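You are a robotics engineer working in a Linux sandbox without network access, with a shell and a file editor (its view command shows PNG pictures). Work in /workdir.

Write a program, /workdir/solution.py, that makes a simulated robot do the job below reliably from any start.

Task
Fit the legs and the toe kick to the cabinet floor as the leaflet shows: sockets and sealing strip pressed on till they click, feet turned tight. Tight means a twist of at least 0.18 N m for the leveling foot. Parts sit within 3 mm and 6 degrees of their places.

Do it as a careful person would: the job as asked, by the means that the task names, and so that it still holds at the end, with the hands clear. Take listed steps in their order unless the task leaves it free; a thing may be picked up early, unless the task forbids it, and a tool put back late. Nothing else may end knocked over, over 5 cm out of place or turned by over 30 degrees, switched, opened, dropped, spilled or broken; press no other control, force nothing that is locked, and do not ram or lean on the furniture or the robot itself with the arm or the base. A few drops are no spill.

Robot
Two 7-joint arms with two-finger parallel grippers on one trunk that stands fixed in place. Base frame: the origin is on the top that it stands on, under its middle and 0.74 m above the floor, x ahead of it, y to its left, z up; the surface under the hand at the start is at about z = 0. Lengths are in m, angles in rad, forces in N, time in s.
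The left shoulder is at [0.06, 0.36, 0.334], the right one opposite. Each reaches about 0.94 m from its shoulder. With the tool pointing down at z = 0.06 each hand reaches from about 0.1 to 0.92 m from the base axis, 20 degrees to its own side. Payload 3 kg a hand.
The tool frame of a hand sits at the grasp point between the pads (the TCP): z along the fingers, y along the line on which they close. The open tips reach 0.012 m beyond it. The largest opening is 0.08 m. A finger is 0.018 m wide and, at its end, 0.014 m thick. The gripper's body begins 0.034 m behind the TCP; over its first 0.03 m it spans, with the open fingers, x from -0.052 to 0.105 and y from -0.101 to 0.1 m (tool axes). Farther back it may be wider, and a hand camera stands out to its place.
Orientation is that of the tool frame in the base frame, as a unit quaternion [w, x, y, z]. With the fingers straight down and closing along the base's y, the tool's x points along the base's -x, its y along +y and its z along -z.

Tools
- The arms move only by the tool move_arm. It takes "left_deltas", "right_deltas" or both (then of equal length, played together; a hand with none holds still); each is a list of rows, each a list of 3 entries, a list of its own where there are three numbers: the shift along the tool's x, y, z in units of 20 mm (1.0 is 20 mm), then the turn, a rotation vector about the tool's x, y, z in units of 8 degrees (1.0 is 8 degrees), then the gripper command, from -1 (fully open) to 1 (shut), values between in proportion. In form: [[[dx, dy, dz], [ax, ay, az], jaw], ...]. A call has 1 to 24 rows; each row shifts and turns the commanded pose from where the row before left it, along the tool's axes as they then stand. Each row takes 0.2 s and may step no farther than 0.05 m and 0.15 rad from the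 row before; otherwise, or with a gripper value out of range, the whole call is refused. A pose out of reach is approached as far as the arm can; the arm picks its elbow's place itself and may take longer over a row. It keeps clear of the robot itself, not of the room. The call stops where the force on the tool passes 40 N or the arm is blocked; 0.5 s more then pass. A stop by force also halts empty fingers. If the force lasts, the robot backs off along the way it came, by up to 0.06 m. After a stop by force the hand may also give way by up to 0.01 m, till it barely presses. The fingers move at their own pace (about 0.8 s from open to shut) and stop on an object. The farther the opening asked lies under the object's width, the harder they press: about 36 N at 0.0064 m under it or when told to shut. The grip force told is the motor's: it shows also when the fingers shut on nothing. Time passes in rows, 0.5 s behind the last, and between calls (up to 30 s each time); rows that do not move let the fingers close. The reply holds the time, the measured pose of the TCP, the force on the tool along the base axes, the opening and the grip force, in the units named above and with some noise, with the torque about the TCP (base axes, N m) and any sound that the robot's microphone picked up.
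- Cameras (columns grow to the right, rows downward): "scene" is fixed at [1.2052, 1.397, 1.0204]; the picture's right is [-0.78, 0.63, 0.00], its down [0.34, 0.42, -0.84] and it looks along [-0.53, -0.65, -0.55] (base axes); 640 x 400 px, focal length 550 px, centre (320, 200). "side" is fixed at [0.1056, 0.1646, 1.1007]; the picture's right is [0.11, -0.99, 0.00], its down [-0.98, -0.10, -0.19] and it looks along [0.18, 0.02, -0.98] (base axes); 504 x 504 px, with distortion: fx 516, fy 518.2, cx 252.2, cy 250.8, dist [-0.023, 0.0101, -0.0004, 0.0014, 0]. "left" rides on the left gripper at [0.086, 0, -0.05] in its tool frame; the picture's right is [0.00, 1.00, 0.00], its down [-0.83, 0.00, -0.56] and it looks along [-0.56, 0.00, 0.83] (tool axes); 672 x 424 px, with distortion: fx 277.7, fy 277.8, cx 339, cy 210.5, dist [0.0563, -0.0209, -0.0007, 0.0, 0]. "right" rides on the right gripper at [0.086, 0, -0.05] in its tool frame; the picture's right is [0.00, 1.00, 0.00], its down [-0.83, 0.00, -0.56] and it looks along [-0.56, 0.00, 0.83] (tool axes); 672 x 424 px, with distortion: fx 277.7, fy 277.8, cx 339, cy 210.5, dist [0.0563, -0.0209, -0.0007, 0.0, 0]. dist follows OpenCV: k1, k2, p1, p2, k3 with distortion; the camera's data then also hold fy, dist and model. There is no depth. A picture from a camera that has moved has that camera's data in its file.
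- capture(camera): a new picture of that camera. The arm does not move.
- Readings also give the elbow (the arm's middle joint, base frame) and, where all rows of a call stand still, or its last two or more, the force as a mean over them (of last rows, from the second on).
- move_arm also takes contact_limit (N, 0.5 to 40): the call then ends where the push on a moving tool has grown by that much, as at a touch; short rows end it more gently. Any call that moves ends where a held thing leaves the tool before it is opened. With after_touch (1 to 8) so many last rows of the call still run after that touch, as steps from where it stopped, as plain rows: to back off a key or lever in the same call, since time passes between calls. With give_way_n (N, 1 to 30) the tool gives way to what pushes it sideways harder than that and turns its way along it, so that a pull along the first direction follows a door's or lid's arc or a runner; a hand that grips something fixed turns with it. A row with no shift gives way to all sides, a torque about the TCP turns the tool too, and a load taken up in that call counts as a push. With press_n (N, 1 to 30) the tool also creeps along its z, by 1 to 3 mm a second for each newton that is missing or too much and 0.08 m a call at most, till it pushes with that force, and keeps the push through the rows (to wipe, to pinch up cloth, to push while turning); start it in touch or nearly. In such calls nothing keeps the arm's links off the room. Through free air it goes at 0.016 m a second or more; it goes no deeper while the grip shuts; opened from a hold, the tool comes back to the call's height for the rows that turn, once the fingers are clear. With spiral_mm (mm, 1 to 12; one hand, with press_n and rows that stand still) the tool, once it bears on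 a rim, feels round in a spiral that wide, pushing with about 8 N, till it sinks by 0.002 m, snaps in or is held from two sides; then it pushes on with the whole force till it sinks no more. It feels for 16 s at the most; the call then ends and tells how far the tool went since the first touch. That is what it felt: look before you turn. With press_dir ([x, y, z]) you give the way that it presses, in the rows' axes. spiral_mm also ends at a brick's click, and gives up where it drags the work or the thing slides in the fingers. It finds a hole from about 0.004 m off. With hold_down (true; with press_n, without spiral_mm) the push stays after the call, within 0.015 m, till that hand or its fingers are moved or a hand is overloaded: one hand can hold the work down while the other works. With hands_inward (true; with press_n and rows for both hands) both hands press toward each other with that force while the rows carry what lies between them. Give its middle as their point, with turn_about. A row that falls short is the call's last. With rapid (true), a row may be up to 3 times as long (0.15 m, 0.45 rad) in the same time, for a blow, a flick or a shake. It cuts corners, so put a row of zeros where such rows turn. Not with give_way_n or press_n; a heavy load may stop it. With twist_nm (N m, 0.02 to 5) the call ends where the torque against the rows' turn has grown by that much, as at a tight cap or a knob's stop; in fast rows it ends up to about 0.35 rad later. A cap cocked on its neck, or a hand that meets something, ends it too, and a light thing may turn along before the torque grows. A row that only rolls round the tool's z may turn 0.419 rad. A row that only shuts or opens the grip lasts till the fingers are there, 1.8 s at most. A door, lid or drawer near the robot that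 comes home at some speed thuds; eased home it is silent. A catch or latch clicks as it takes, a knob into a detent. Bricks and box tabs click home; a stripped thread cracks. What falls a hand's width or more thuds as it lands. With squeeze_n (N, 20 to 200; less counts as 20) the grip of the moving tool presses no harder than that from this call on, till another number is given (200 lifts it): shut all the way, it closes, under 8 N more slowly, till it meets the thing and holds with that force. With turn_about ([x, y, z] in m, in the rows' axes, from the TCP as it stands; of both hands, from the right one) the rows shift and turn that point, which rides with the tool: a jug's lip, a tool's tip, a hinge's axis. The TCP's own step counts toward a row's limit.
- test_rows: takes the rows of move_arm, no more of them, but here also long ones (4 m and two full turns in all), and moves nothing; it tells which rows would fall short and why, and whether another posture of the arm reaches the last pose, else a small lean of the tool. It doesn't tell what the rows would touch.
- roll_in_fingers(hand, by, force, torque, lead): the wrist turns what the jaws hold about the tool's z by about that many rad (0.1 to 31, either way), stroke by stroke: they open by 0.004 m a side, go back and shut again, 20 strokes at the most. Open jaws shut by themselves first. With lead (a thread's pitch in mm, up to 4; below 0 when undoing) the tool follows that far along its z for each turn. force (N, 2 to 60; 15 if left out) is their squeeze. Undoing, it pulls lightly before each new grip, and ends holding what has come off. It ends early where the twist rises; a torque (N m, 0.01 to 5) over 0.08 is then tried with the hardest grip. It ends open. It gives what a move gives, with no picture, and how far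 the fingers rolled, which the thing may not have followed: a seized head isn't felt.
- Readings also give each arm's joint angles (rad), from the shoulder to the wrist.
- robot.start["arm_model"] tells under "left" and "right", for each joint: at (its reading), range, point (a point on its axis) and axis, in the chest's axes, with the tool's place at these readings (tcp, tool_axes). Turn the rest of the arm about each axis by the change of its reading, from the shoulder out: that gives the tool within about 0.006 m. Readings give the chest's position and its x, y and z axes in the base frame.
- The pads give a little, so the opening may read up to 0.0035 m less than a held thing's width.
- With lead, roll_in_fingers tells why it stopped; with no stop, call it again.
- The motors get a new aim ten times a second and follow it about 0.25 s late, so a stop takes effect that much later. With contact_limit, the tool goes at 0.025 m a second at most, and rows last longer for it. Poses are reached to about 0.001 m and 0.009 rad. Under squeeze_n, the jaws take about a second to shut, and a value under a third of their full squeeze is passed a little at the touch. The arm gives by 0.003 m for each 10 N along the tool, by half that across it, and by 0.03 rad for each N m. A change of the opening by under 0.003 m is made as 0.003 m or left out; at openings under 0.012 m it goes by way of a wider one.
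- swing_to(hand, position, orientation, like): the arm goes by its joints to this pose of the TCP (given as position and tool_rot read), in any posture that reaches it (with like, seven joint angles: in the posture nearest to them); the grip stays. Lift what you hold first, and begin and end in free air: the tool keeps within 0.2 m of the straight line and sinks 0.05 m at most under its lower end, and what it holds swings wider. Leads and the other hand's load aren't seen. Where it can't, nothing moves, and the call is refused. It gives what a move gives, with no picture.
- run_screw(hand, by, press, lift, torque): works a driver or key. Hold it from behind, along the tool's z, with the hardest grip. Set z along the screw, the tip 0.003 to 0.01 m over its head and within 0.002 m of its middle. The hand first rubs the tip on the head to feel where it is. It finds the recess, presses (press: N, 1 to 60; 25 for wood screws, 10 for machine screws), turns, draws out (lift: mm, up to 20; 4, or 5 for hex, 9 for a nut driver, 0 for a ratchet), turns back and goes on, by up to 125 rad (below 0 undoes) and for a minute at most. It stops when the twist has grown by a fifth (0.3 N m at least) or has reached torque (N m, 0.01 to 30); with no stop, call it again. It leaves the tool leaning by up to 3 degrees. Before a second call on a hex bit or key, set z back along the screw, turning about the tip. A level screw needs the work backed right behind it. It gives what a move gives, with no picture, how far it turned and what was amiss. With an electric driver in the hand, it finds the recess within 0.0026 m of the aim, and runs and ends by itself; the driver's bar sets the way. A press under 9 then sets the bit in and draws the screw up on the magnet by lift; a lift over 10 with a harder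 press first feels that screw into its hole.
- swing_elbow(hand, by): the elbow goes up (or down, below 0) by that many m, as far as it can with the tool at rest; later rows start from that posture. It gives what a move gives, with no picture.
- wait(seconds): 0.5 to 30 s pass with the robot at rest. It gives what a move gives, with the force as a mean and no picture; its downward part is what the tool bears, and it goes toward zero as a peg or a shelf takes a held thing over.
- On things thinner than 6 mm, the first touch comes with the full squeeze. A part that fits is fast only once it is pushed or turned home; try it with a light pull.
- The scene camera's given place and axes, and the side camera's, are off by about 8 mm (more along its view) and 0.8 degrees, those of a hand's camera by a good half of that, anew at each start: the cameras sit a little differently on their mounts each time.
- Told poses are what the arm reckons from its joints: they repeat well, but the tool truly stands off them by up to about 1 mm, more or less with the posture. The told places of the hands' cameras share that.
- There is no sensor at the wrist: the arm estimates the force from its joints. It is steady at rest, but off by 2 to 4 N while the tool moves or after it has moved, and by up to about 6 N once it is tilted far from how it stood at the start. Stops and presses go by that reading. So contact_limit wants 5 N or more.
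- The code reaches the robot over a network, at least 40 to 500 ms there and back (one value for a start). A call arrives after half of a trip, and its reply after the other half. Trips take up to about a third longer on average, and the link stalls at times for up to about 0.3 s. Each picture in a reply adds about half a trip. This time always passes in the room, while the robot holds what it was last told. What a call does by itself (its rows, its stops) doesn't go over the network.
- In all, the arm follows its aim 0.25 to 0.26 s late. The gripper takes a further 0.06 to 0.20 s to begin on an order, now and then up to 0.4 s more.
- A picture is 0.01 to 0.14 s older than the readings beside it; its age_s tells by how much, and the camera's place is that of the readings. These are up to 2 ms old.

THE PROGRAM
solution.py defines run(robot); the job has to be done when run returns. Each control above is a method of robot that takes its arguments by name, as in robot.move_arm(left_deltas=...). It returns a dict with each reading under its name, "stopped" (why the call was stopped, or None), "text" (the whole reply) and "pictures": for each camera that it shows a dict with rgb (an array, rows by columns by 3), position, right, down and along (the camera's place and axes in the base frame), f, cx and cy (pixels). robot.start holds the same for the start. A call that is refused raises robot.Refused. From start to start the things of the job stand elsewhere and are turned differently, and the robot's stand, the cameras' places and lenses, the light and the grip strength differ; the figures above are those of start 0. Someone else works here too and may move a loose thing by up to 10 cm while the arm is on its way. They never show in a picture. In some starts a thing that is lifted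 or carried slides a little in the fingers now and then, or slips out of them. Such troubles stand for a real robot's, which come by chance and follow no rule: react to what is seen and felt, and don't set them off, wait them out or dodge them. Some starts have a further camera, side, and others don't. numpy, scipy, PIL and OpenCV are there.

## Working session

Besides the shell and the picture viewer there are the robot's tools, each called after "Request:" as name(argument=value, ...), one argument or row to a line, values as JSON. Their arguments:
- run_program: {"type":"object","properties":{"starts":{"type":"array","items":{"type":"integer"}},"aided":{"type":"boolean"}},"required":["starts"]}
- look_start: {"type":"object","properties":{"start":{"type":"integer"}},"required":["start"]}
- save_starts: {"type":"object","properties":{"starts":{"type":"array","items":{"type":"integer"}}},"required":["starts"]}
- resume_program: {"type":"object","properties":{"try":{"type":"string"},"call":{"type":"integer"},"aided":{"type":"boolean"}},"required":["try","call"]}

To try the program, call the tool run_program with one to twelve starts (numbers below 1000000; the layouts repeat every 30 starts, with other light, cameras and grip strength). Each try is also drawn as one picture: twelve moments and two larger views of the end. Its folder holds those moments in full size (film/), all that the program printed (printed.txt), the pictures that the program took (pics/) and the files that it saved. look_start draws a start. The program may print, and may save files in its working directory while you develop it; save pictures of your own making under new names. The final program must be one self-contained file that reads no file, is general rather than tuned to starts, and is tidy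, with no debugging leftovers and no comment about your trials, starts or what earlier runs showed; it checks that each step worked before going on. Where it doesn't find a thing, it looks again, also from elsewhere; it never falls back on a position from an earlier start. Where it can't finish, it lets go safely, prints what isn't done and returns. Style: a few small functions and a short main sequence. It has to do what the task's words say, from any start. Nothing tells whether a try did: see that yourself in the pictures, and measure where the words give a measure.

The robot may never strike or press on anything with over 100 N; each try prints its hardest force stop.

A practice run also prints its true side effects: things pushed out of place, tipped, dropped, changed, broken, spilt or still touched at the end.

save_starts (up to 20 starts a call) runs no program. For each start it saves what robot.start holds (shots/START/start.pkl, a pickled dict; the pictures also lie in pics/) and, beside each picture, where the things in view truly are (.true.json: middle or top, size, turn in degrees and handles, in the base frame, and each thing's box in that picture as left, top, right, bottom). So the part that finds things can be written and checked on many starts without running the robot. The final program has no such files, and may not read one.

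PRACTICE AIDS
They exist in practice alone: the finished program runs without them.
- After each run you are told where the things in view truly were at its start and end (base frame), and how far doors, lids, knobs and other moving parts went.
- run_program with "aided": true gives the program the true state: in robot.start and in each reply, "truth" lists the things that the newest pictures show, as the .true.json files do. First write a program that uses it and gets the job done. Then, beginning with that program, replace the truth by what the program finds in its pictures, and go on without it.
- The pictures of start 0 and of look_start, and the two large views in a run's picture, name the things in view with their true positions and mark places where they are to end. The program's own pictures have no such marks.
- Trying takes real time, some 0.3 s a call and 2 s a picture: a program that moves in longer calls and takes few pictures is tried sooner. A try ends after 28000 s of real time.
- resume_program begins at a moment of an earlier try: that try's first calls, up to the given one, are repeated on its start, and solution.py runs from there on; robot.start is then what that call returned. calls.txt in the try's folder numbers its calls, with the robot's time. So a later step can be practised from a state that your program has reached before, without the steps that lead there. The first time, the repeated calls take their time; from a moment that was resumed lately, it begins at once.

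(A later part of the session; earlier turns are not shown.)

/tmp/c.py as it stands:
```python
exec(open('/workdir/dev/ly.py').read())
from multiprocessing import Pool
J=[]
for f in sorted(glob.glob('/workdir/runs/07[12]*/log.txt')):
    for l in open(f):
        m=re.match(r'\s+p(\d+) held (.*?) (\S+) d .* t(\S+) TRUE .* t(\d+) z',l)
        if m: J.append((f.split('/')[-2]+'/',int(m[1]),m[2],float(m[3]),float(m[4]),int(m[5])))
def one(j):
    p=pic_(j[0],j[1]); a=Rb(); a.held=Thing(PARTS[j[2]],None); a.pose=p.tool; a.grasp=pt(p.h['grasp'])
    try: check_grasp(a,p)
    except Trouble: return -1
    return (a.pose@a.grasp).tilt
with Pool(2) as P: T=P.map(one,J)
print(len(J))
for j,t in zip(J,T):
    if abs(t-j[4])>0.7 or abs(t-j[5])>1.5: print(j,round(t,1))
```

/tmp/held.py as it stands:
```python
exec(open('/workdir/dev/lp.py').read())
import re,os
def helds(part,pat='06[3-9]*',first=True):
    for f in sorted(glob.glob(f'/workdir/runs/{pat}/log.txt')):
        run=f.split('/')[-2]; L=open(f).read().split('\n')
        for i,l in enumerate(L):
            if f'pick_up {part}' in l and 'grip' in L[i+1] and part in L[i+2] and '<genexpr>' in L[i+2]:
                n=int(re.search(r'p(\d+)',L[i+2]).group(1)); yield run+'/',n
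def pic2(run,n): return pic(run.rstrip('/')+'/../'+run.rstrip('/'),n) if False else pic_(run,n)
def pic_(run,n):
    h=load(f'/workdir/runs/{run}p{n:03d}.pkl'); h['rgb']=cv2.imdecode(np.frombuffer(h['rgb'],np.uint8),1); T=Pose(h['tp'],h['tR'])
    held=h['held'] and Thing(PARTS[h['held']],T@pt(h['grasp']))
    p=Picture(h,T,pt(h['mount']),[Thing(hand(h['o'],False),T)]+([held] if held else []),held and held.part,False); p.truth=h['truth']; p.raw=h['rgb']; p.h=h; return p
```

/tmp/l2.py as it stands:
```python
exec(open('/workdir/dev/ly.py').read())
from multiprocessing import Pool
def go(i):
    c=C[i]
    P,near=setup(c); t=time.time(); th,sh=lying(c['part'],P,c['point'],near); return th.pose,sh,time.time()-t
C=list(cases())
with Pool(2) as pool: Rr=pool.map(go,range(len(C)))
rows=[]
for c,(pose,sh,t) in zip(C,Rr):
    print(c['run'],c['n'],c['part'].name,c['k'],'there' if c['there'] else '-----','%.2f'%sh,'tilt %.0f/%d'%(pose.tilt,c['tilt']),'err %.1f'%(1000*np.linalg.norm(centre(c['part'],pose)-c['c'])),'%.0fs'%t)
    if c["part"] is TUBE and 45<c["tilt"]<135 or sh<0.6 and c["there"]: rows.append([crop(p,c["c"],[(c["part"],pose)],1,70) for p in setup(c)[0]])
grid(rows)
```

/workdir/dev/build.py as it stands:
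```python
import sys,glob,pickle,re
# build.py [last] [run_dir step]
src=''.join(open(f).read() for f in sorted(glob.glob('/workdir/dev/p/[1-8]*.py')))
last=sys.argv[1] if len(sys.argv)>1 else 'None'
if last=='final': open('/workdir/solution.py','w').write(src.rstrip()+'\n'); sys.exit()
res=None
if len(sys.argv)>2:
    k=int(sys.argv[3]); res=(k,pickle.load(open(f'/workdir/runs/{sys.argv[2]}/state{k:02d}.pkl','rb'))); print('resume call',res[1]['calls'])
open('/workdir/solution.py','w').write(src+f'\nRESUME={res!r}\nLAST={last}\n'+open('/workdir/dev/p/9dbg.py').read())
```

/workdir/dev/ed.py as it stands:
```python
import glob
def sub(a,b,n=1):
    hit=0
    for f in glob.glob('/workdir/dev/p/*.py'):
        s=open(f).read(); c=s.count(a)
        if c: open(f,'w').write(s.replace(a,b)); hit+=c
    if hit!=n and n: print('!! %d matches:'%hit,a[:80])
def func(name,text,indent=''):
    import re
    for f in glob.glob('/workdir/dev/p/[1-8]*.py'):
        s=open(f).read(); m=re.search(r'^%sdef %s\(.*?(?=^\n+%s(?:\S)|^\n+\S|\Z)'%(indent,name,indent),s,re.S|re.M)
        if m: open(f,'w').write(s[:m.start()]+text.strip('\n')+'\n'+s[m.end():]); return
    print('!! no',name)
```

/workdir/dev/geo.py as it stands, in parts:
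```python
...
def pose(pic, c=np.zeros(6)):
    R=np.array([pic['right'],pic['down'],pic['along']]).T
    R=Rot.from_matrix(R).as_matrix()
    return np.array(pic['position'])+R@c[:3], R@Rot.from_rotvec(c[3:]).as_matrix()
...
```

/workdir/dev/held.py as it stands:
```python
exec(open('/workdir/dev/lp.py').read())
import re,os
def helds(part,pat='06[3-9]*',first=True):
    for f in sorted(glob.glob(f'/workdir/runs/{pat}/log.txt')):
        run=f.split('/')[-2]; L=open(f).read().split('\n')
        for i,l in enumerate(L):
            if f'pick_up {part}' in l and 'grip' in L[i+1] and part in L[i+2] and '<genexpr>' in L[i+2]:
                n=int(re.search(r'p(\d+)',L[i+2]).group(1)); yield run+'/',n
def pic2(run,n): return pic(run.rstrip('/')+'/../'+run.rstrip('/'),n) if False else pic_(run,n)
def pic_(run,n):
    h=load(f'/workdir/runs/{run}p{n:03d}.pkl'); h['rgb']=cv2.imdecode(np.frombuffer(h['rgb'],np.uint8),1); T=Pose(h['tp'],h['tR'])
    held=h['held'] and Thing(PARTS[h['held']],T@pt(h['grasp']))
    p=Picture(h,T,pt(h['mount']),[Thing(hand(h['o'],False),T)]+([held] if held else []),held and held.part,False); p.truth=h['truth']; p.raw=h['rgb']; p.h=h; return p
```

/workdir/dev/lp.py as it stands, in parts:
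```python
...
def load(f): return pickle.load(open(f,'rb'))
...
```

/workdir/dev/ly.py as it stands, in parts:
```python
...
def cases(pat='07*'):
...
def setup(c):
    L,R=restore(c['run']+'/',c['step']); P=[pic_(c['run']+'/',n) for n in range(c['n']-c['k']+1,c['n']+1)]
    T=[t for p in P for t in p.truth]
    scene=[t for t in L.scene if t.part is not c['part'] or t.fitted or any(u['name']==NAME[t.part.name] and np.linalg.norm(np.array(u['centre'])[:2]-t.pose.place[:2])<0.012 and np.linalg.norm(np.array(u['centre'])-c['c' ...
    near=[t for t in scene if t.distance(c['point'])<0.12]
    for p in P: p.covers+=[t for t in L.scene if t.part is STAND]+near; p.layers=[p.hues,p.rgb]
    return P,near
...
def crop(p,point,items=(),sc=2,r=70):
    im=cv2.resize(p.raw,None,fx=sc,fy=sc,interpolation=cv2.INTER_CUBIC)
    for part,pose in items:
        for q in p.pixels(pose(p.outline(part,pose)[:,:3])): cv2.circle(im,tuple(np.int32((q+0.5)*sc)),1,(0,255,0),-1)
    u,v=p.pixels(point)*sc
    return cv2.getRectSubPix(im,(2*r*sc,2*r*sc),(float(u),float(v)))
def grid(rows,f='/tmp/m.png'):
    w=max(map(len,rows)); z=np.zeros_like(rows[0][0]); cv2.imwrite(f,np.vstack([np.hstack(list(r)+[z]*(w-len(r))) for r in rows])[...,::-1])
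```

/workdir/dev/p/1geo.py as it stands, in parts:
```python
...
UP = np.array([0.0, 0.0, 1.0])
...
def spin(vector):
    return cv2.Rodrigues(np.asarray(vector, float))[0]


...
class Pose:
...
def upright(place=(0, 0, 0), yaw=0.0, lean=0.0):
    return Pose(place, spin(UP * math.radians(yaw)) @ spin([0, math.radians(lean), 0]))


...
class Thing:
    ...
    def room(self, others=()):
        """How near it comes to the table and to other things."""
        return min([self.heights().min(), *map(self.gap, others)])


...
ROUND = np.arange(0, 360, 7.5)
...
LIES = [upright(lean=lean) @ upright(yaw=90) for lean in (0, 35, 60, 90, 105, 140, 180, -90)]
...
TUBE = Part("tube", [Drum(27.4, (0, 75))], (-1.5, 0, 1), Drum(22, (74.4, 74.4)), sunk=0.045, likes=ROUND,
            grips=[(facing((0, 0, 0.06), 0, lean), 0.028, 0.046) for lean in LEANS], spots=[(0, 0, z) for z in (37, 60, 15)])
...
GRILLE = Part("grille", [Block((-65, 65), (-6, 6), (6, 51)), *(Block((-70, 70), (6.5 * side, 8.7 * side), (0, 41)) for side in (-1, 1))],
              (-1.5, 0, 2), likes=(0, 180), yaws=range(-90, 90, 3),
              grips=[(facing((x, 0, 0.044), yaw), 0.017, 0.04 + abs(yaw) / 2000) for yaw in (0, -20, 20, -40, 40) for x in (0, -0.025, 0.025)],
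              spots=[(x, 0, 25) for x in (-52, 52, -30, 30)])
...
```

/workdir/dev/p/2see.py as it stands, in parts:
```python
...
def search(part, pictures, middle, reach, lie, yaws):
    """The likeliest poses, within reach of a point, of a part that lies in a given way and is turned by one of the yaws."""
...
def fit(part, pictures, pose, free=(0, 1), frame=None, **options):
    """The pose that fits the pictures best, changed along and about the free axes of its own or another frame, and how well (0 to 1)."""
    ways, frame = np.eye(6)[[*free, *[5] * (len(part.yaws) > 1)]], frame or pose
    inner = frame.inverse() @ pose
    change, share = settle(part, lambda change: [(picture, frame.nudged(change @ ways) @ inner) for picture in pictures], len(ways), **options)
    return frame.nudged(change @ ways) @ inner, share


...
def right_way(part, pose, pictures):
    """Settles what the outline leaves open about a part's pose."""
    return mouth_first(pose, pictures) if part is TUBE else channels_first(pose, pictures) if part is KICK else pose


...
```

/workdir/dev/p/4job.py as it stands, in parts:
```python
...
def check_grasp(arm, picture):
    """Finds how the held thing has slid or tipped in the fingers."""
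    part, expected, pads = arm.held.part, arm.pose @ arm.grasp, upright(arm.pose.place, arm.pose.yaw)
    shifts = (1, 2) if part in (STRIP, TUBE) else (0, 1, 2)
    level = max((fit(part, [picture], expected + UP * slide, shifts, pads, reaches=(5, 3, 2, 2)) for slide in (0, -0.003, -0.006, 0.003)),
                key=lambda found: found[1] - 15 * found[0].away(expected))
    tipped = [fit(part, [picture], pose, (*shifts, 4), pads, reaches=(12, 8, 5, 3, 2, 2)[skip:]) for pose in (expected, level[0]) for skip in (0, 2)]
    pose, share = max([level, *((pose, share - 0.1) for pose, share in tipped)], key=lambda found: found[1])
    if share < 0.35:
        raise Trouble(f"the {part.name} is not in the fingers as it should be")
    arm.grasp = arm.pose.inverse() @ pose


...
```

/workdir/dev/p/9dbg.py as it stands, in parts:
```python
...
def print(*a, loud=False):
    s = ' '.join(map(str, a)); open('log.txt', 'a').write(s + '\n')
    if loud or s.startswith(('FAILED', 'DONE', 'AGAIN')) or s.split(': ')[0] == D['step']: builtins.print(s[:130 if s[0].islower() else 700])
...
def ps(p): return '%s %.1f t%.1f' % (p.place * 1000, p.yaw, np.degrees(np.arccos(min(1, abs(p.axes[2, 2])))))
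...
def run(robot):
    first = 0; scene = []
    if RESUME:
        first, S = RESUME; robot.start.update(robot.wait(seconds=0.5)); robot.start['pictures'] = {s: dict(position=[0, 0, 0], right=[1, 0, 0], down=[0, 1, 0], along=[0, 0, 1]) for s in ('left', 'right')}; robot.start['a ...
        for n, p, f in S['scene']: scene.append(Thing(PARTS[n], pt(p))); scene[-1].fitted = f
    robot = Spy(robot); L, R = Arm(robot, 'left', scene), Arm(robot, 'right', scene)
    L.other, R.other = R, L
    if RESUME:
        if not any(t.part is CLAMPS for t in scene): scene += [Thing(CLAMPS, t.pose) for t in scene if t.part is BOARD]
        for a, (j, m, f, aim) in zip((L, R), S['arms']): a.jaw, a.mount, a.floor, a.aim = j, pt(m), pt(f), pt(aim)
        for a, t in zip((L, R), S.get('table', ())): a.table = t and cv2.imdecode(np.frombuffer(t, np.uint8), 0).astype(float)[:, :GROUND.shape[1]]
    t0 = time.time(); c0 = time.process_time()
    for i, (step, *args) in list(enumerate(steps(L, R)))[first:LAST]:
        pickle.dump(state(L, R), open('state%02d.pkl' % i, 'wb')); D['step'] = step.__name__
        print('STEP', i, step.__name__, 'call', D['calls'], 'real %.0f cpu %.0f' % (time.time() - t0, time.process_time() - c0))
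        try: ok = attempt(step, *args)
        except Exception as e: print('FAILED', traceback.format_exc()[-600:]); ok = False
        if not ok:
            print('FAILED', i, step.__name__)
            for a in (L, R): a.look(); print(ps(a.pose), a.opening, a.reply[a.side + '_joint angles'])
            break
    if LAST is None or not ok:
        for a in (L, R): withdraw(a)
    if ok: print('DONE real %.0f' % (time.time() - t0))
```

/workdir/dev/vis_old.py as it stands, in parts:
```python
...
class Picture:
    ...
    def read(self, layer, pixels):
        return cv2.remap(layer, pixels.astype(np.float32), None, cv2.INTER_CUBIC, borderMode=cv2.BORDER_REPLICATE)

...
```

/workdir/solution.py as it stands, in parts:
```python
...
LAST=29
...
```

```bash
cd /workdir/dev; cat > /tmp/e4.py <<'E'
exec(open('/workdir/dev/ed.py').read())
sub("*((pose, share - 0.1) for pose, share in tipped)]","*((pose, share - (0.1 if pose.tilt > 2.5 else 0.2)) for pose, share in tipped)]")
E
python3 /tmp/e4.py; timeout 200 python3 /tmp/c.py; sed -i 's/^grid(rows)//' /tmp/l2.py; (timeout 1500 python3 /tmp/l2.py > /tmp/l2.out 2>&1 &) ; sleep 330; cat /tmp/l2.out
```

```text
166
('071_start1/', 29, 'socket', 0.97, 1.0, 0) 0.2
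('071_start1/', 49, 'tube', 0.91, 1.0, 0) 0.1
('071_start16/', 39, 'tube', 0.94, 1.7, 0) 0.3
('071_start19/', 29, 'socket', 0.9, 1.3, 0) 0.2
('071_start19/', 37, 'tube', 0.85, 1.5, 0) 0.2
('071_start3/', 49, 'clip', 0.76, 0.2, 3) 0.2
('071_start4/', 29, 'socket', 0.89, 1.3, 0) 0.1
('071_start4/', 50, 'tube', 0.37, 0.3, 3) 0.3
('071_start6/', 51, 'foot', 0.74, 1.5, 0) 0.1
('072_start35/', 76, 'grille', 0.59, 0.2, 3) 0.2
('072_start35/', 77, 'grille', 0.69, 0.3, 3) 0.3
('072_start35/', 78, 'grille', 0.64, 0.1, 7) 6.9
070_start1 41 socket 6 there 0.75 tilt 102/102 err 1.1 15s
070_start1 44 socket 2 there 0.96 tilt 1/0 err 1.0 4s
070_start1 56 socket 4 there 0.95 tilt 1/0 err 1.0 8s
070_start10 43 tube 6 there 0.81 tilt 91/90 err 0.8 14s
070_start10 55 tube 4 there 0.99 tilt 0/0 err 1.2 7s
070_start10 69 tube 6 there 0.73 tilt 106/106 err 0.2 11s
070_start13 41 tube 4 there 0.94 tilt 0/0 err 1.0 8s
070_start13 46 tube 4 there 0.80 tilt 90/90 err 1.1 7s
070_start13 51 tube 4 there 0.95 tilt 180/180 err 2.0 7s
070_start13 62 tube 4 there 0.91 tilt 180/180 err 2.0 7s
070_start13 74 tube 4 there 0.63 tilt 89/90 err 1.2 13s
070_start14 42 tube 5 there 0.77 tilt 1/0 err 1.1 12s
070_start14 54 tube 4 there 0.88 tilt 0/0 err 1.8 9s
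070_start14 59 tube 4 there 0.88 tilt 90/90 err 0.8 7s
070_start14 62 tube 2 there 0.98 tilt 0/0 err 1.3 4s
070_start14 67 tube 4 there 0.90 tilt 90/90 err 0.6 8s
070_start16 54 socket 6 ----- 0.36 tilt 28/0 err 174.8 11s
070_start16 54 clip 6 there 0.86 tilt 172/173 err 3.7 15s
070_start16 59 socket 4 ----- 0.35 tilt 105/0 err 115.5 8s
070_start16 59 clip 4 there 0.72 tilt 90/90 err 3.2 10s
070_start18 44 clip 5 there 0.87 tilt 1/0 err 3.2 11s
070_start18 55 clip 3 there 0.92 tilt 1/0 err 3.2 8s
070_start3 39 socket 4 there 0.76 tilt 34/33 err 1.1 8s
070_start3 50 socket 3 there 0.86 tilt 36/33 err 0.8 7s
070_start5 40 socket 5 there 0.79 tilt 34/33 err 0.5 10s
070_start5 54 socket 6 there 0.87 tilt 1/0 err 0.9 14s
070_start6 41 socket 6 there 0.85 tilt 101/102 err 0.4 12s
070_start6 46 socket 4 there 0.95 tilt 0/0 err 0.7 7s
070_start6 57 socket 4 there 0.95 tilt 0/0 err 0.5 6s
070_start6 69 socket 4 there 0.96 tilt 0/0 err 0.8 6s
070_start6 75 socket 6 ----- 0.25 tilt 58/0 err 399.9 11s
070_start7 40 socket 5 there 0.71 tilt 101/102 err 0.6 12s
070_start7 44 socket 3 there 0.93 tilt 2/0 err 0.5 5s
070_start7 59 socket 3 there 0.84 tilt 34/33 err 1.0 6s
070_start9 41 socket 6 there 0.74 tilt 57/57 err 1.3 12s
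070_start9 55 socket 6 there 0.51 tilt 64/57 err 0.8 11s
070_start9 68 socket 4 ----- 0.22 tilt 55/1 err 343.8 7s
071_start1 41 socket 4 there 0.95 tilt 0/0 err 1.1 8s
071_start10 54 tube 6 there 0.81 tilt 89/90 err 1.2 9s
071_start13 56 tube 4 there 0.70 tilt 91/90 err 1.2 12s
071_start13 68 tube 4 there 0.83 tilt 0/0 err 0.9 8s
071_start13 81 tube 5 there 0.66 tilt 90/90 err 0.8 10s
071_start13 86 tube 4 there 0.85 tilt 0/0 err 0.9 8s
071_start17 48 tube 3 there 0.36 tilt 66/90 err 44.7 8s
071_start19 62 foot 6 there 0.84 tilt 1/0 err 1.3 13s
071_start35 73 grille 6 there 0.84 tilt 115/114 err 1.3 32s
071_start5 43 socket 2 there 0.34 tilt 10/33 err 0.7 5s
071_start5 52 socket 2 there 0.40 tilt 58/33 err 4.0 5s
072_start35 73 grille 6 there 0.71 tilt 95/90 err 2.0 33s
```

```bash
cd /workdir/dev; cat > /tmp/g.py <<'E'
exec(open('/workdir/dev/ly.py').read())
c=next(cases('072_start35')); P,near=setup(c)
true=Pose(c['c'],upright(yaw=20).axes@spin([math.radians(90),0,0]))@Pose(-GRILLE.middle)
print(ps(true),true.axes[:,2])
r=fit(GRILLE,P,true,(0,2)); print(ps(r[0]),r[1])
r2=fit(GRILLE,P,r[0],range(5)); print(ps(r2[0]),r2[0].tilt,r2[1])
r3=fit(GRILLE,P,r[0],range(5),reaches=(2.5,1.5)); print(ps(r3[0]),r3[0].tilt,r3[1])
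rows=[[crop(p,c['c'],[(GRILLE,pose)],2,110) for p in P[:3]] for pose in (r[0],r2[0])]
grid(rows)
c=next(cases('071_start17')); P,near=setup(c); part=TUBE; point=c['point']
for lie in LIES[3:5]:
    lie=lie@Pose(-part.middle)
    for top in (0,0.017):
        S=search(part,P,point*(1,1,0)+UP*(top-Thing(part,lie).room()),0.05,lie,ROUND)
        print(top,[(np.round(s(part.middle)*1000),round(math.degrees(math.atan2(s.axes[1,2],s.axes[0,2]))),round(fit(part,P,s,range(5))[1],2)) for s in S[:4]])
E
python3 /tmp/g.py
```

```text
[465.28 568.96  24.  ] 20.0 t90.0 [ 0.34 -0.94  0.  ]
[464.66 568.74  24.  ] -70.0 t90.0 0.6861561463356959
[464.49 568.75  24.6 ] -157.3 t84.7 95.31662689240608 0.708725260013389
[464.77 568.68  23.52] -118.8 t89.8 90.19727993170567 0.7048077532547501
0 [(array([354., 594.,  14.]), 180, np.float64(0.77)), (array([320., 614.,  14.]), 23, np.float64(0.31)), (array([400., 630.,  14.]), -75, np.float64(0.23)), (array([314., 630.,  14.]), -105, np.float64(0.24))]
0.017 [(array([378., 640.,  31.]), 90, np.float64(0.32)), (array([362., 602.,  31.]), 172, np.float64(0.31)), (array([324., 634.,  31.]), 112, np.float64(0.22)), (array([336., 642.,  31.]), 0, np.float64(0.3))]
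0 [(array([354., 596.,  23.]), 0, np.float64(0.49)), (array([386., 626.,  23.]), 90, np.float64(0.23)), (array([332., 644.,  23.]), 45, np.float64(0.26)), (array([406., 634.,  23.]), -83, np.float64(0.25))]
0.017 [(array([360., 590.,  40.]), 150, np.float64(0.31)), (array([372., 640.,  40.]), -90, np.float64(0.28)), (array([360., 614.,  40.]), -8, np.float64(0.37)), (array([374., 608.,  40.]), 98, np.float64(0.29))]
```

View /tmp/m.png

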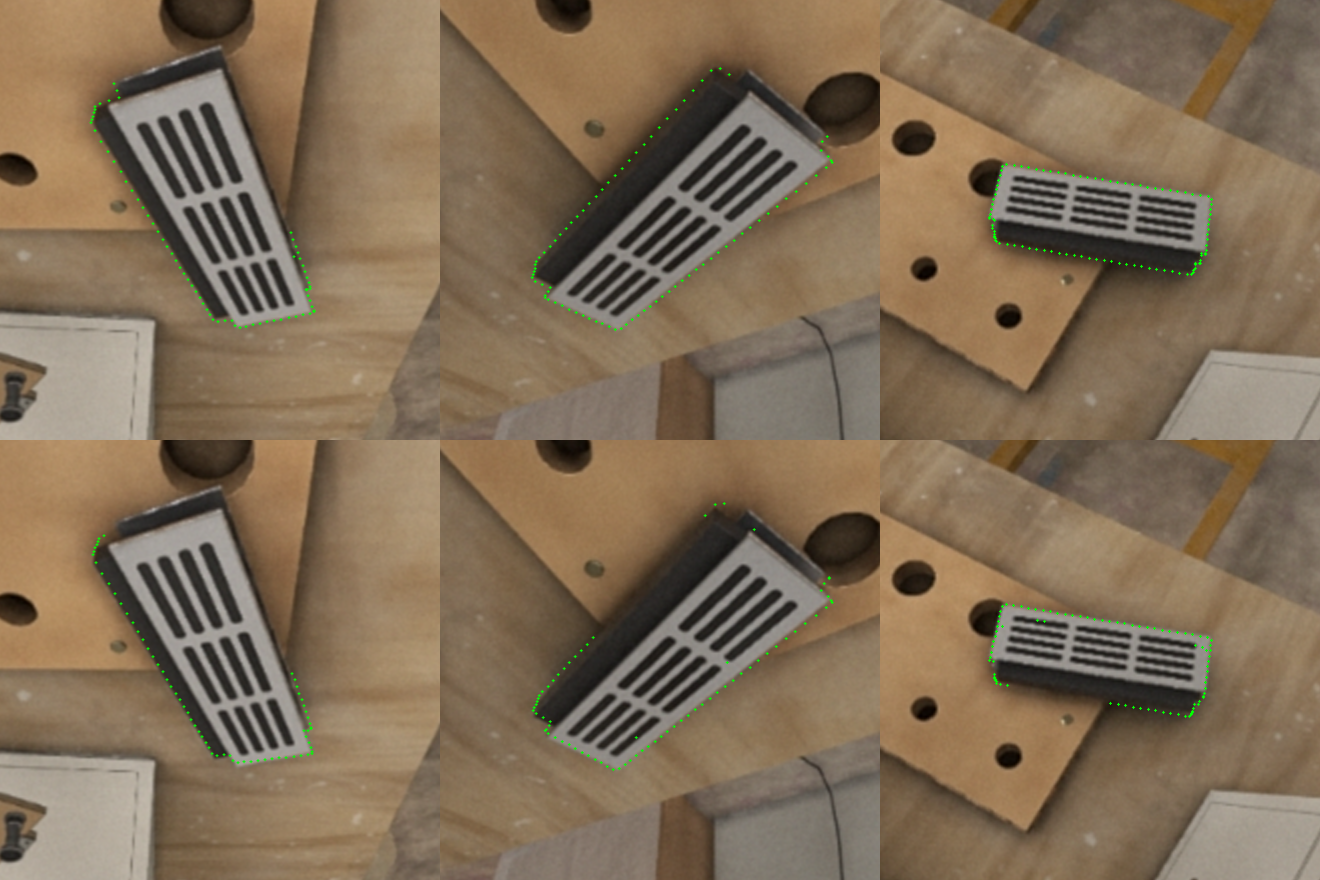

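```bash
cd /workdir/dev; cat > /tmp/e5.py <<'E'
exec(open('/workdir/dev/ed.py').read())
func('lying','''
def lying(part, pictures, point, known):
    """A part as it has fallen near a point among known things, and how well it fits; it leans only where that fits clearly better."""
    def best(found, count):
        return sorted(found, key=lambda pair: -pair[1] * (Thing(part, pair[0]).room(known) > -0.004))[:count]
    size = np.linalg.norm(part.points - part.middle, axis=1).max()
    lies, yaws = [lie @ Pose(-part.middle) for lie in LIES], np.arange(0, 360, min(7.5, 0.3 / size))
    level = best([fit(part, pictures, pose, (0, 1, 2, 5), upright(pose.place)) for lie in lies for top in (0, 0.017)
                  for pose in search(part, pictures, point * (1, 1, 0) + UP * (top - Thing(part, lie).room()), size + 0.01, lie, yaws)[:2]], 6)
    leaning = [fit(part, pictures, pose, range(5), reaches=(15, 12, 9, 6, 4, 2.5, 1.5)[skip:]) for pose, _ in level for skip in (0, 3)]
    (pose, share), = best(level + [(pose, share - 0.04) for pose, share in leaning], 1)
    return Thing(part, right_way(part, pose, pictures), fallen=True), share
''')
E
python3 /tmp/e5.py; cp /tmp/l2.out /tmp/l2.old; timeout 570 python3 /tmp/l2.py > /tmp/l2.out 2>&1; paste /tmp/l2.out <(cut -d' ' -f6- /tmp/l2.old) | cut -c5-
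```

```text
start1 41 socket 6 there 0.71 tilt 102/102 err 1.1 16s	0.75 tilt 102/102 err 1.1 15s
start1 44 socket 2 there 0.97 tilt 0/0 err 1.0 4s	0.96 tilt 1/0 err 1.0 4s
start1 56 socket 4 there 0.95 tilt 0/0 err 1.0 8s	0.95 tilt 1/0 err 1.0 8s
start10 43 tube 6 there 0.77 tilt 90/90 err 0.8 14s	0.81 tilt 91/90 err 0.8 14s
start10 55 tube 4 there 0.99 tilt 0/0 err 1.2 8s	0.99 tilt 0/0 err 1.2 7s
start10 69 tube 6 there 0.70 tilt 106/106 err 0.2 12s	0.73 tilt 106/106 err 0.2 11s
start13 41 tube 4 there 0.95 tilt 0/0 err 1.0 8s	0.94 tilt 0/0 err 1.0 8s
start13 46 tube 4 there 0.79 tilt 90/90 err 1.0 7s	0.80 tilt 90/90 err 1.1 7s
start13 51 tube 4 there 0.96 tilt 180/180 err 1.9 7s	0.95 tilt 180/180 err 2.0 7s
start13 62 tube 4 there 0.90 tilt 180/180 err 1.9 7s	0.91 tilt 180/180 err 2.0 7s
start13 74 tube 4 there 0.61 tilt 90/90 err 1.2 14s	0.63 tilt 89/90 err 1.2 13s
start14 42 tube 5 there 0.78 tilt 0/0 err 1.3 13s	0.77 tilt 1/0 err 1.1 12s
start14 54 tube 4 there 0.87 tilt 0/0 err 1.8 11s	0.88 tilt 0/0 err 1.8 9s
start14 59 tube 4 there 0.86 tilt 90/90 err 0.8 8s	0.88 tilt 90/90 err 0.8 7s
start14 62 tube 2 there 0.98 tilt 0/0 err 1.3 4s	0.98 tilt 0/0 err 1.3 4s
start14 67 tube 4 there 0.88 tilt 90/90 err 0.6 8s	0.90 tilt 90/90 err 0.6 8s
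start16 54 socket 6 ----- 0.37 tilt 105/0 err 162.9 13s	0.36 tilt 28/0 err 174.8 11s
start16 54 clip 6 there 0.81 tilt 172/173 err 3.7 17s	0.86 tilt 172/173 err 3.7 15s
start16 59 socket 4 ----- 0.38 tilt 180/0 err 118.8 9s	0.35 tilt 105/0 err 115.5 8s
start16 59 clip 4 there 0.68 tilt 90/90 err 3.2 10s	0.72 tilt 90/90 err 3.2 10s
start18 44 clip 5 there 0.87 tilt 0/0 err 3.2 14s	0.87 tilt 1/0 err 3.2 11s
start18 55 clip 3 there 0.91 tilt 0/0 err 3.2 8s	0.92 tilt 1/0 err 3.2 8s
start3 39 socket 4 there 0.72 tilt 34/33 err 1.1 9s	0.76 tilt 34/33 err 1.1 8s
start3 50 socket 3 there 0.86 tilt 35/33 err 0.9 7s	0.86 tilt 36/33 err 0.8 7s
start5 40 socket 5 there 0.79 tilt 35/33 err 0.4 11s	0.79 tilt 34/33 err 0.5 10s
start5 54 socket 6 there 0.86 tilt 0/0 err 1.0 16s	0.87 tilt 1/0 err 0.9 14s
start6 41 socket 6 there 0.81 tilt 101/102 err 0.4 15s	0.85 tilt 101/102 err 0.4 12s
start6 46 socket 4 there 0.95 tilt 0/0 err 0.7 8s	0.95 tilt 0/0 err 0.7 7s
start6 57 socket 4 there 0.95 tilt 0/0 err 0.5 8s	0.95 tilt 0/0 err 0.5 6s
start6 69 socket 4 there 0.96 tilt 0/0 err 0.8 8s	0.96 tilt 0/0 err 0.8 6s
start6 75 socket 6 ----- 0.23 tilt 60/0 err 362.0 13s	0.25 tilt 58/0 err 399.9 11s
start7 40 socket 5 there 0.67 tilt 102/102 err 0.5 14s	0.71 tilt 101/102 err 0.6 12s
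start7 44 socket 3 there 0.92 tilt 0/0 err 0.4 7s	0.93 tilt 2/0 err 0.5 5s
start7 59 socket 3 there 0.84 tilt 35/33 err 1.0 6s	0.84 tilt 34/33 err 1.0 6s
start9 41 socket 6 there 0.70 tilt 57/57 err 1.3 13s	0.74 tilt 57/57 err 1.3 12s
start9 55 socket 6 there 0.49 tilt 140/57 err 9.0 14s	0.51 tilt 64/57 err 0.8 11s
start9 68 socket 4 ----- 0.18 tilt 60/1 err 340.1 8s	0.22 tilt 55/1 err 343.8 7s
start1 41 socket 4 there 0.94 tilt 0/0 err 1.2 9s	0.95 tilt 0/0 err 1.1 8s
start10 54 tube 6 there 0.76 tilt 89/90 err 1.2 11s	0.81 tilt 89/90 err 1.2 9s
start13 56 tube 4 there 0.71 tilt 90/90 err 1.2 14s	0.70 tilt 91/90 err 1.2 12s
start13 68 tube 4 there 0.84 tilt 0/0 err 0.9 9s	0.83 tilt 0/0 err 0.9 8s
start13 81 tube 5 there 0.66 tilt 90/90 err 0.9 11s	0.66 tilt 90/90 err 0.8 10s
start13 86 tube 4 there 0.86 tilt 0/0 err 0.9 9s	0.85 tilt 0/0 err 0.9 8s
start17 48 tube 3 there 0.38 tilt 94/90 err 17.8 9s	0.36 tilt 66/90 err 44.7 8s
start19 62 foot 6 there 0.81 tilt 0/0 err 1.3 14s	0.84 tilt 1/0 err 1.3 13s
start35 73 grille 6 there 0.81 tilt 115/114 err 1.3 33s	0.84 tilt 115/114 err 1.3 32s
start5 43 socket 2 there 0.35 tilt 12/33 err 2.8 6s	0.34 tilt 10/33 err 0.7 5s
start5 52 socket 2 there 0.43 tilt 8/33 err 0.7 6s	0.40 tilt 58/33 err 4.0 5s
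start35 73 grille 6 there 0.68 tilt 95/90 err 2.0 37s	0.71 tilt 95/90 err 2.0 33s
```

```bash
cd /workdir/dev; cat > /tmp/e5.py <<'E'
exec(open('/workdir/dev/ed.py').read())
sub('''    leaning = [fit(part, pictures, pose, range(5), reaches=(15, 12, 9, 6, 4, 2.5, 1.5)[skip:]) for pose, _ in level for skip in (0, 3)]
    (pose, share), = best(level + [(pose, share - 0.04) for pose, share in leaning], 1)
''','''    leaning = best([fit(part, pictures, pose, range(5), reaches=(15, 12, 9, 6, 4, 2.5, 1.5)[skip:]) for pose, _ in level for skip in (0, 3)], 1)
    pose, share = leaning[0] if leaning[0][1] > level[0][1] + 0.08 else level[0]
''')
E
python3 /tmp/e5.py; cat > /tmp/l3.py <<'E'
exec(open('/tmp/l2.py').read().replace("C=list(cases())","C=[c for c in cases() if c['there'] and (c['part'] is GRILLE or c['tilt'] not in (0,90,180))]"))
E
timeout 400 python3 /tmp/l3.py; python3 build.py 8 071_start17 7
```

```text
070_start1 41 socket 6 there 0.75 tilt 102/102 err 1.1 17s
070_start10 69 tube 6 there 0.67 tilt 105/106 err 0.4 11s
070_start16 54 clip 6 there 0.85 tilt 172/173 err 3.7 16s
070_start3 39 socket 4 there 0.72 tilt 35/33 err 1.1 9s
070_start3 50 socket 3 there 0.86 tilt 35/33 err 0.9 6s
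070_start5 40 socket 5 there 0.79 tilt 35/33 err 0.4 11s
070_start6 41 socket 6 there 0.85 tilt 101/102 err 0.4 14s
070_start7 40 socket 5 there 0.66 tilt 105/102 err 0.5 13s
070_start7 59 socket 3 there 0.84 tilt 35/33 err 1.0 6s
070_start9 41 socket 6 there 0.74 tilt 57/57 err 1.3 13s
070_start9 55 socket 6 there 0.49 tilt 140/57 err 9.0 13s
071_start35 73 grille 6 there 0.85 tilt 115/114 err 1.3 35s
071_start5 43 socket 2 there 0.34 tilt 60/33 err 3.0 6s
071_start5 52 socket 2 there 0.47 tilt 8/33 err 0.7 6s
072_start35 73 grille 6 there 0.65 tilt 90/90 err 1.1 38s
resume call 185
```

Request:
resume_program(
  try="071_start17",
  call=185,
  aided=true,
)

```text
start 17: the program ran to its end; ended at 569 s after 89 calls; force stops 0; side effects: none; picture: runs/073_start17/film.png
truly, at the start (base frame, m): leg tube middle [0.26, 0.54, 0.038], turned 0.0 degrees; leg tube middle [0.325, 0.54, 0.038], turned 0.0 degrees; leg tube middle [0.39, 0.54, 0.038], turned 0.0 degrees; leg tube middle [0.455, 0.54, 0.038], turned 0.0 degrees; toe kick clip middle [0.181, 0.616, 0.012], turned -69.0 degrees; toe kick clip middle [0.333, 0.602, 0.012], turned -100.0 degrees; toe kick middle [0.38, -0.146, 0.046], turned -180.0 degrees; vent grille middle [0.576, 0.602, 0.025], turned -20.0 degrees; leg socket middle [0.26, 0.46, 0.023], turned 0.0 degrees; leveling foot middle [0.255, -0.06, 0.022], turned 0.0 degrees; leg socket middle [0.325, 0.46, 0.023], turned 0.0 degrees; leveling foot middle [0.332, -0.06, 0.022], turned 0.0 degrees; leg socket middle [0.39, 0.46, 0.023], turned 0.0 degrees; leveling foot middle [0.409, -0.06, 0.022], turned 0.0 degrees; leg socket middle [0.455, 0.46, 0.023], turned 0.0 degrees; leveling foot middle [0.486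, -0.06, 0.022], turned 0.0 degrees
truly, at the end (base frame, m): leg tube middle [0.26, 0.54, 0.038], turned 0.0 degrees; leg tube middle [0.325, 0.54, 0.038], turned 0.0 degrees; leg tube middle [0.263, 0.095, 0.06], turned -99.0 degrees; leg tube middle [0.423, 0.095, 0.06], turned -53.0 degrees; toe kick clip middle [0.181, 0.616, 0.012], turned -69.0 degrees; toe kick clip middle [0.333, 0.602, 0.012], turned -100.0 degrees; toe kick middle [0.38, -0.146, 0.046], turned -180.0 degrees; vent grille middle [0.576, 0.602, 0.025], turned -20.0 degrees; leg socket middle [0.263, 0.295, 0.026], turned -67.0 degrees; leveling foot middle [0.255, -0.06, 0.022], turned 0.0 degrees; leg socket middle [0.423, 0.295, 0.026], turned 45.0 degrees; leveling foot middle [0.332, -0.06, 0.022], turned 0.0 degrees; leg socket middle [0.263, 0.095, 0.026], turned -82.0 degrees; leveling foot middle [0.409, -0.06, 0.022], turned 0.0 degrees; leg socket middle [0.423, 0.095, 0.026], turned -165.0 degrees; leveling foot middle [0.486, -0.06, 0.022], turned 0.0 degrees
fit_tube: the left arm stopped: stopped (left hand): the held thing left the tool; the commanded pose is now the measured one
DONE real 326
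```

```bash
cd /workdir/runs; cut -c1-190 073_start17/log.txt | grep -v "^    \(clip\|grille\|{\)"; cd ../dev; grep -n "left the tool\|DROP" -a ../runs/071_start10/log.txt | cut -c1-80;  grep -a "STEP 6" ../runs/071_start10/log.txt; awk 'NR>183 && NR<200' ../runs/071_start10/calls.txt | cut -c1-100;  awk 'NR>143 && NR<160' ../runs/071_start5/calls.txt | cut -c1-100
```

```text
STEP 7 fit_tube call 186 real 0 cpu 0
   pick  [390.9 540.   60. ] 52.5 t0.0 w 0.028 ease 1.04 to 127 ease 1.04
   p38 take tube 0.91 d [-0.   0.6  0. ] [0. 0. 0.] -> [390.9 540.6   0. ] -0.0 t0.0 TRUE [0.39, 0.54, 0.038] y0.0 t0 z[0.0, 0.075]
    grip 27.3 32.1
    #197 swing_to ['stopped (left hand): the held thing left the tool; the commanded pose is now the measured one'] [242.3 122.2 140. ] [0.94, -0.33, -0.03, 3.04, -0.02, 0.44, -3.13] [0.4012
fit_tube: the left arm stopped: stopped (left hand): the held thing left the tool; the commanded pose is now the measured one
   p45 strays [[482.0, 516.0], [318.0, 616.0], [382.0, -76.0], [578.0, 188.0]]
   p51 lying tube 6 views at [482. 516.  25.] 0.72 [434.9 516.   29.3] axis [10.   0.4  0. ] tilt 90 TRUE [0.472, 0.518, 0.029] y93.0 t90 z[0.012, 0.046]
   turn_over cpu 54
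   pick FALLEN [495.8 518.7  33.2] -177.4 t15.0 w 0.027 ease 1.03 to 93 ease -0.15
   p52 take tube 0.72 d [-0.9 -0.2  0. ] [0. 0. 0.] -> [433.9 515.8  29.3] 47.6 t90.0 TRUE [0.472, 0.518, 0.029] y93.0 t90 z[0.012, 0.046]
    grip 26.9 31.9
   p56 lying tube 4 views at [343.3 194.9  30. ] 0.87 [343.8 189.9  17.8] axis [-0.  0. 10.] tilt 0 TRUE [0.344, 0.19, 0.056] y-75.0 t0 z[0.018, 0.093]
   pick FALLEN [343.8 189.9  77.8] 150.7 t0.0 w 0.028 ease 1.04 to 127 ease 1.04
   p57 take tube 0.96 d [-0.6  0.1  0. ] [0. 0. 0.] -> [343.2 190.   17.8] -81.8 t0.0 TRUE [0.344, 0.19, 0.056] y-75.0 t0 z[0.018, 0.093]
    grip 27.1 32.1
   p58 held tube 1.00 d [-0.1 -0.1  1. ] [-0.  0. -0.] -> [241.3 122.5  80.7] 127.4 t0.1 TRUE [0.242, 0.123, 0.117] y-99.0 t0 z[0.08, 0.155]
   p58 offer socket 0.98 d [-1.3  0.8  0. ] [0. 0. 0.] -> [262.2  95.2  18. ] -0.2 t0.0 TRUE [0.263, 0.095, 0.027] y-82.0 t0 z[0.007, 0.046]
    sink -6.2 off [-0.3  0.1 -6.2] f [-1.3 -2.7  1.7]
    sink 0.5 off [ 0.5 -0.7  0.5] f [-2.6  3.4 19.1]
DONE real 326
55:    #120 move_arm ['stopped in row 4 (left hand): the held thing left the too
56:fit_socket: the left arm stopped: stopped in row 4 (left hand): the held thin
91:DROP tube [516.2 296.   71.1] 15.3 t0.2 [  0.1 -28.5   0. ] real 1052
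STEP 6 fit_tube call 180 real 983 cpu 167
184 413.0 s move_arm
185 413.3 s capture
186 414.4 s move_arm
187 417.1 s move_arm
188 418.2 s move_arm
189 419.8 s move_arm
190 421.6 s move_arm
191 423.4 s swing_to
192 425.3 s move_arm
193 426.2 s move_arm
194 427.9 s move_arm
195 429.7 s move_arm
196 431.6 s move_arm
197 433.9 s swing_to
198 434.2 s capture
199 435.9 s swing_to
144 300.4 s move_arm
145 303.0 s move_arm
146 303.9 s move_arm
147 305.3 s move_arm
148 306.8 s move_arm
149 308.6 s swing_to
150 309.8 s move_arm
151 310.6 s move_arm
152 312.1 s move_arm
153 313.7 s move_arm
154 315.3 s move_arm
155 316.9 s swing_to
156 317.0 s capture
157 318.5 s swing_to
158 318.6 s capture
159 320.5 s swing_to
```

```bash
cd /workdir/dev; cat > build.py <<'E'
import sys,glob,pickle,re
# build.py final | build.py LAST [run:step[:gone] ...]   (LAST: None, a number, or +n steps from the resumed one)
src=''.join(open(f).read() for f in sorted(glob.glob('/workdir/dev/p/[1-8]*.py')))
last=sys.argv[1] if len(sys.argv)>1 else 'None'
if last=='final': open('/workdir/solution.py','w').write(src.rstrip()+'\n'); sys.exit()
res={}
for a in sys.argv[2:]:
    run,k,*gone=a.split(':'); k=int(k); S=pickle.load(open(f'/workdir/runs/{run}/state{k:02d}.pkl','rb')); print(run,'resume call',S['calls'])
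    if gone: S['scene']=[t for t in S['scene'] if t[2] or t[0]!=gone[0]]; S['arms']=[(*x[:3],None) for x in S['arms']]
    res[int(run.split('start')[1])]=(k,S)
open('/workdir/solution.py','w').write(src+f'\nimport os\nRESUME={res!r}.get(int(os.getcwd().split("start")[-1]))\nLAST={"RESUME[0]"*last.startswith("+")}{last}\n'+open('/workdir/dev/p/9dbg.py').read())
E
sed -i 's/a.jaw, a.mount, a.floor, a.aim = j, pt(m), pt(f), pt(aim)/a.jaw, a.mount, a.floor, a.aim = j, pt(m), pt(f), pt(aim) or a.pose/' p/9dbg.py; python3 build.py +1 071_start10:6:tube 071_start17:7:tube 071_start5:5:socket 071_start35:28:grille; grep -n "^19[5-9]" ../runs/071_start17/calls.txt;  grep -n "^70[6-9]" ../runs/071_start35/calls.txt
```

```text
071_start10 resume call 180
071_start17 resume call 185
071_start5 resume call 138
071_start35 resume call 696
195:195 393.7 s move_arm
196:196 395.5 s swing_to
197:197 397.1 s move_arm
198:198 398.5 s move_arm
199:199 400.6 s swing_to
706:706 1241.7 s swing_to
707:707 1243.5 s move_arm
708:708 1245.1 s move_arm
709:709 1246.8 s swing_to
```

Request:
resume_program(
  try="071_start10",
  call=195,
  aided=true,
)

```text
start 10: the program ran to its end; ended at 4364 s after 1900 calls; force stops 0; side effects: none; picture: runs/074_start10/film.png
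truly, at the start (base frame, m): leg tube middle [0.26, 0.54, 0.038], turned 0.0 degrees; leg tube middle [0.325, 0.54, 0.038], turned 0.0 degrees; leg tube middle [0.39, 0.54, 0.038], turned 0.0 degrees; leg tube middle [0.455, 0.54, 0.038], turned 0.0 degrees; toe kick clip middle [0.208, 0.632, 0.012], turned -89.0 degrees; toe kick clip middle [0.394, 0.596, 0.012], turned -92.0 degrees; toe kick middle [0.38, -0.146, 0.046], turned -180.0 degrees; vent grille middle [0.502, 0.611, 0.025], turned -14.0 degrees; leg socket middle [0.26, 0.46, 0.023], turned 0.0 degrees; leveling foot middle [0.255, -0.06, 0.022], turned 0.0 degrees; leg socket middle [0.325, 0.46, 0.023], turned 0.0 degrees; leveling foot middle [0.332, -0.06, 0.022], turned 0.0 degrees; leg socket middle [0.39, 0.46, 0.023], turned 0.0 degrees; leveling foot middle [0.409, -0.06, 0.022], turned 0.0 degrees; leg socket middle [0.455, 0.46, 0.023], turned 0.0 degrees; leveling foot middle [0.486, -0.06, 0.022], turned 0.0 degrees
truly, at the end (base frame, m): leg tube middle [0.26, 0.54, 0.038], turned 0.0 degrees; leg tube middle [0.325, 0.54, 0.038], turned 0.0 degrees; leg tube middle [0.39, 0.54, 0.038], turned 0.0 degrees; leg tube middle [0.535, 0.262, 0.014], turned -7.0 degrees; toe kick clip middle [0.208, 0.632, 0.012], turned -89.0 degrees; toe kick clip middle [0.394, 0.596, 0.012], turned -92.0 degrees; toe kick middle [0.38, -0.146, 0.046], turned -180.0 degrees; vent grille middle [0.502, 0.611, 0.025], turned -14.0 degrees; leg socket middle [0.263, 0.295, 0.026], turned -67.0 degrees; leveling foot middle [0.255, -0.06, 0.022], turned 0.0 degrees; leg socket middle [0.423, 0.295, 0.026], turned 38.0 degrees; leveling foot middle [0.332, -0.06, 0.022], turned 0.0 degrees; leg socket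 middle [0.263, 0.095, 0.026], turned -75.0 degrees; leveling foot middle [0.409, -0.06, 0.022], turned 0.0 degrees; leg socket middle [0.423, 0.095, 0.026], turned 30.0 degrees; leveling foot middle [0.486, -0.06, 0.022], turned 0.0 degrees
fit_tube: no tube lies where it can be taken
fit_tube: no tube lies where it can be taken
fit_tube: no tube lies where it can be taken
fit_tube: no tube lies where it can be taken
fit_tube: no tube lies where it can be taken
fit_tube: no tube lies where it can be taken
fit_tube: no tube lies where it can be taken
fit_tube: no tube lies where it can be taken
FAILED 6 fit_tube
```

Request:
resume_program(
  try="071_start17",
  call=197,
  aided=true,
)

```text
start 17: the program ran to its end; ended at 675 s after 121 calls; force stops 0; side effects: none; picture: runs/075_start17/film.png
truly, at the start (base frame, m): leg tube middle [0.26, 0.54, 0.038], turned 0.0 degrees; leg tube middle [0.325, 0.54, 0.038], turned 0.0 degrees; leg tube middle [0.39, 0.54, 0.038], turned 0.0 degrees; leg tube middle [0.455, 0.54, 0.038], turned 0.0 degrees; toe kick clip middle [0.181, 0.616, 0.012], turned -69.0 degrees; toe kick clip middle [0.333, 0.602, 0.012], turned -100.0 degrees; toe kick middle [0.38, -0.146, 0.046], turned -180.0 degrees; vent grille middle [0.576, 0.602, 0.025], turned -20.0 degrees; leg socket middle [0.26, 0.46, 0.023], turned 0.0 degrees; leveling foot middle [0.255, -0.06, 0.022], turned 0.0 degrees; leg socket middle [0.325, 0.46, 0.023], turned 0.0 degrees; leveling foot middle [0.332, -0.06, 0.022], turned 0.0 degrees; leg socket middle [0.39, 0.46, 0.023], turned 0.0 degrees; leveling foot middle [0.409, -0.06, 0.022], turned 0.0 degrees; leg socket middle [0.455, 0.46, 0.023], turned 0.0 degrees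; leveling foot middle [0.486, -0.06, 0.022], turned 0.0 degrees
truly, at the end (base frame, m): leg tube middle [0.26, 0.54, 0.038], turned 0.0 degrees; leg tube middle [0.325, 0.54, 0.038], turned 0.0 degrees; leg tube middle [0.263, 0.095, 0.06], turned -62.0 degrees; leg tube middle [0.423, 0.095, 0.06], turned -53.0 degrees; toe kick clip middle [0.181, 0.616, 0.012], turned -69.0 degrees; toe kick clip middle [0.333, 0.602, 0.012], turned -100.0 degrees; toe kick middle [0.38, -0.146, 0.046], turned -180.0 degrees; vent grille middle [0.576, 0.602, 0.025], turned -20.0 degrees; leg socket middle [0.263, 0.295, 0.026], turned -67.0 degrees; leveling foot middle [0.255, -0.06, 0.022], turned 0.0 degrees; leg socket middle [0.423, 0.295, 0.026], turned 45.0 degrees; leveling foot middle [0.332, -0.06, 0.022], turned 0.0 degrees; leg socket middle [0.263, 0.095, 0.026], turned -82.0 degrees; leveling foot middle [0.409, -0.06, 0.022], turned 0.0 degrees; leg socket middle [0.423, 0.095, 0.026], turned -165.0 degrees; leveling foot middle [0.486, -0.06, 0.022], turned 0.0 degrees
DONE real 443
```

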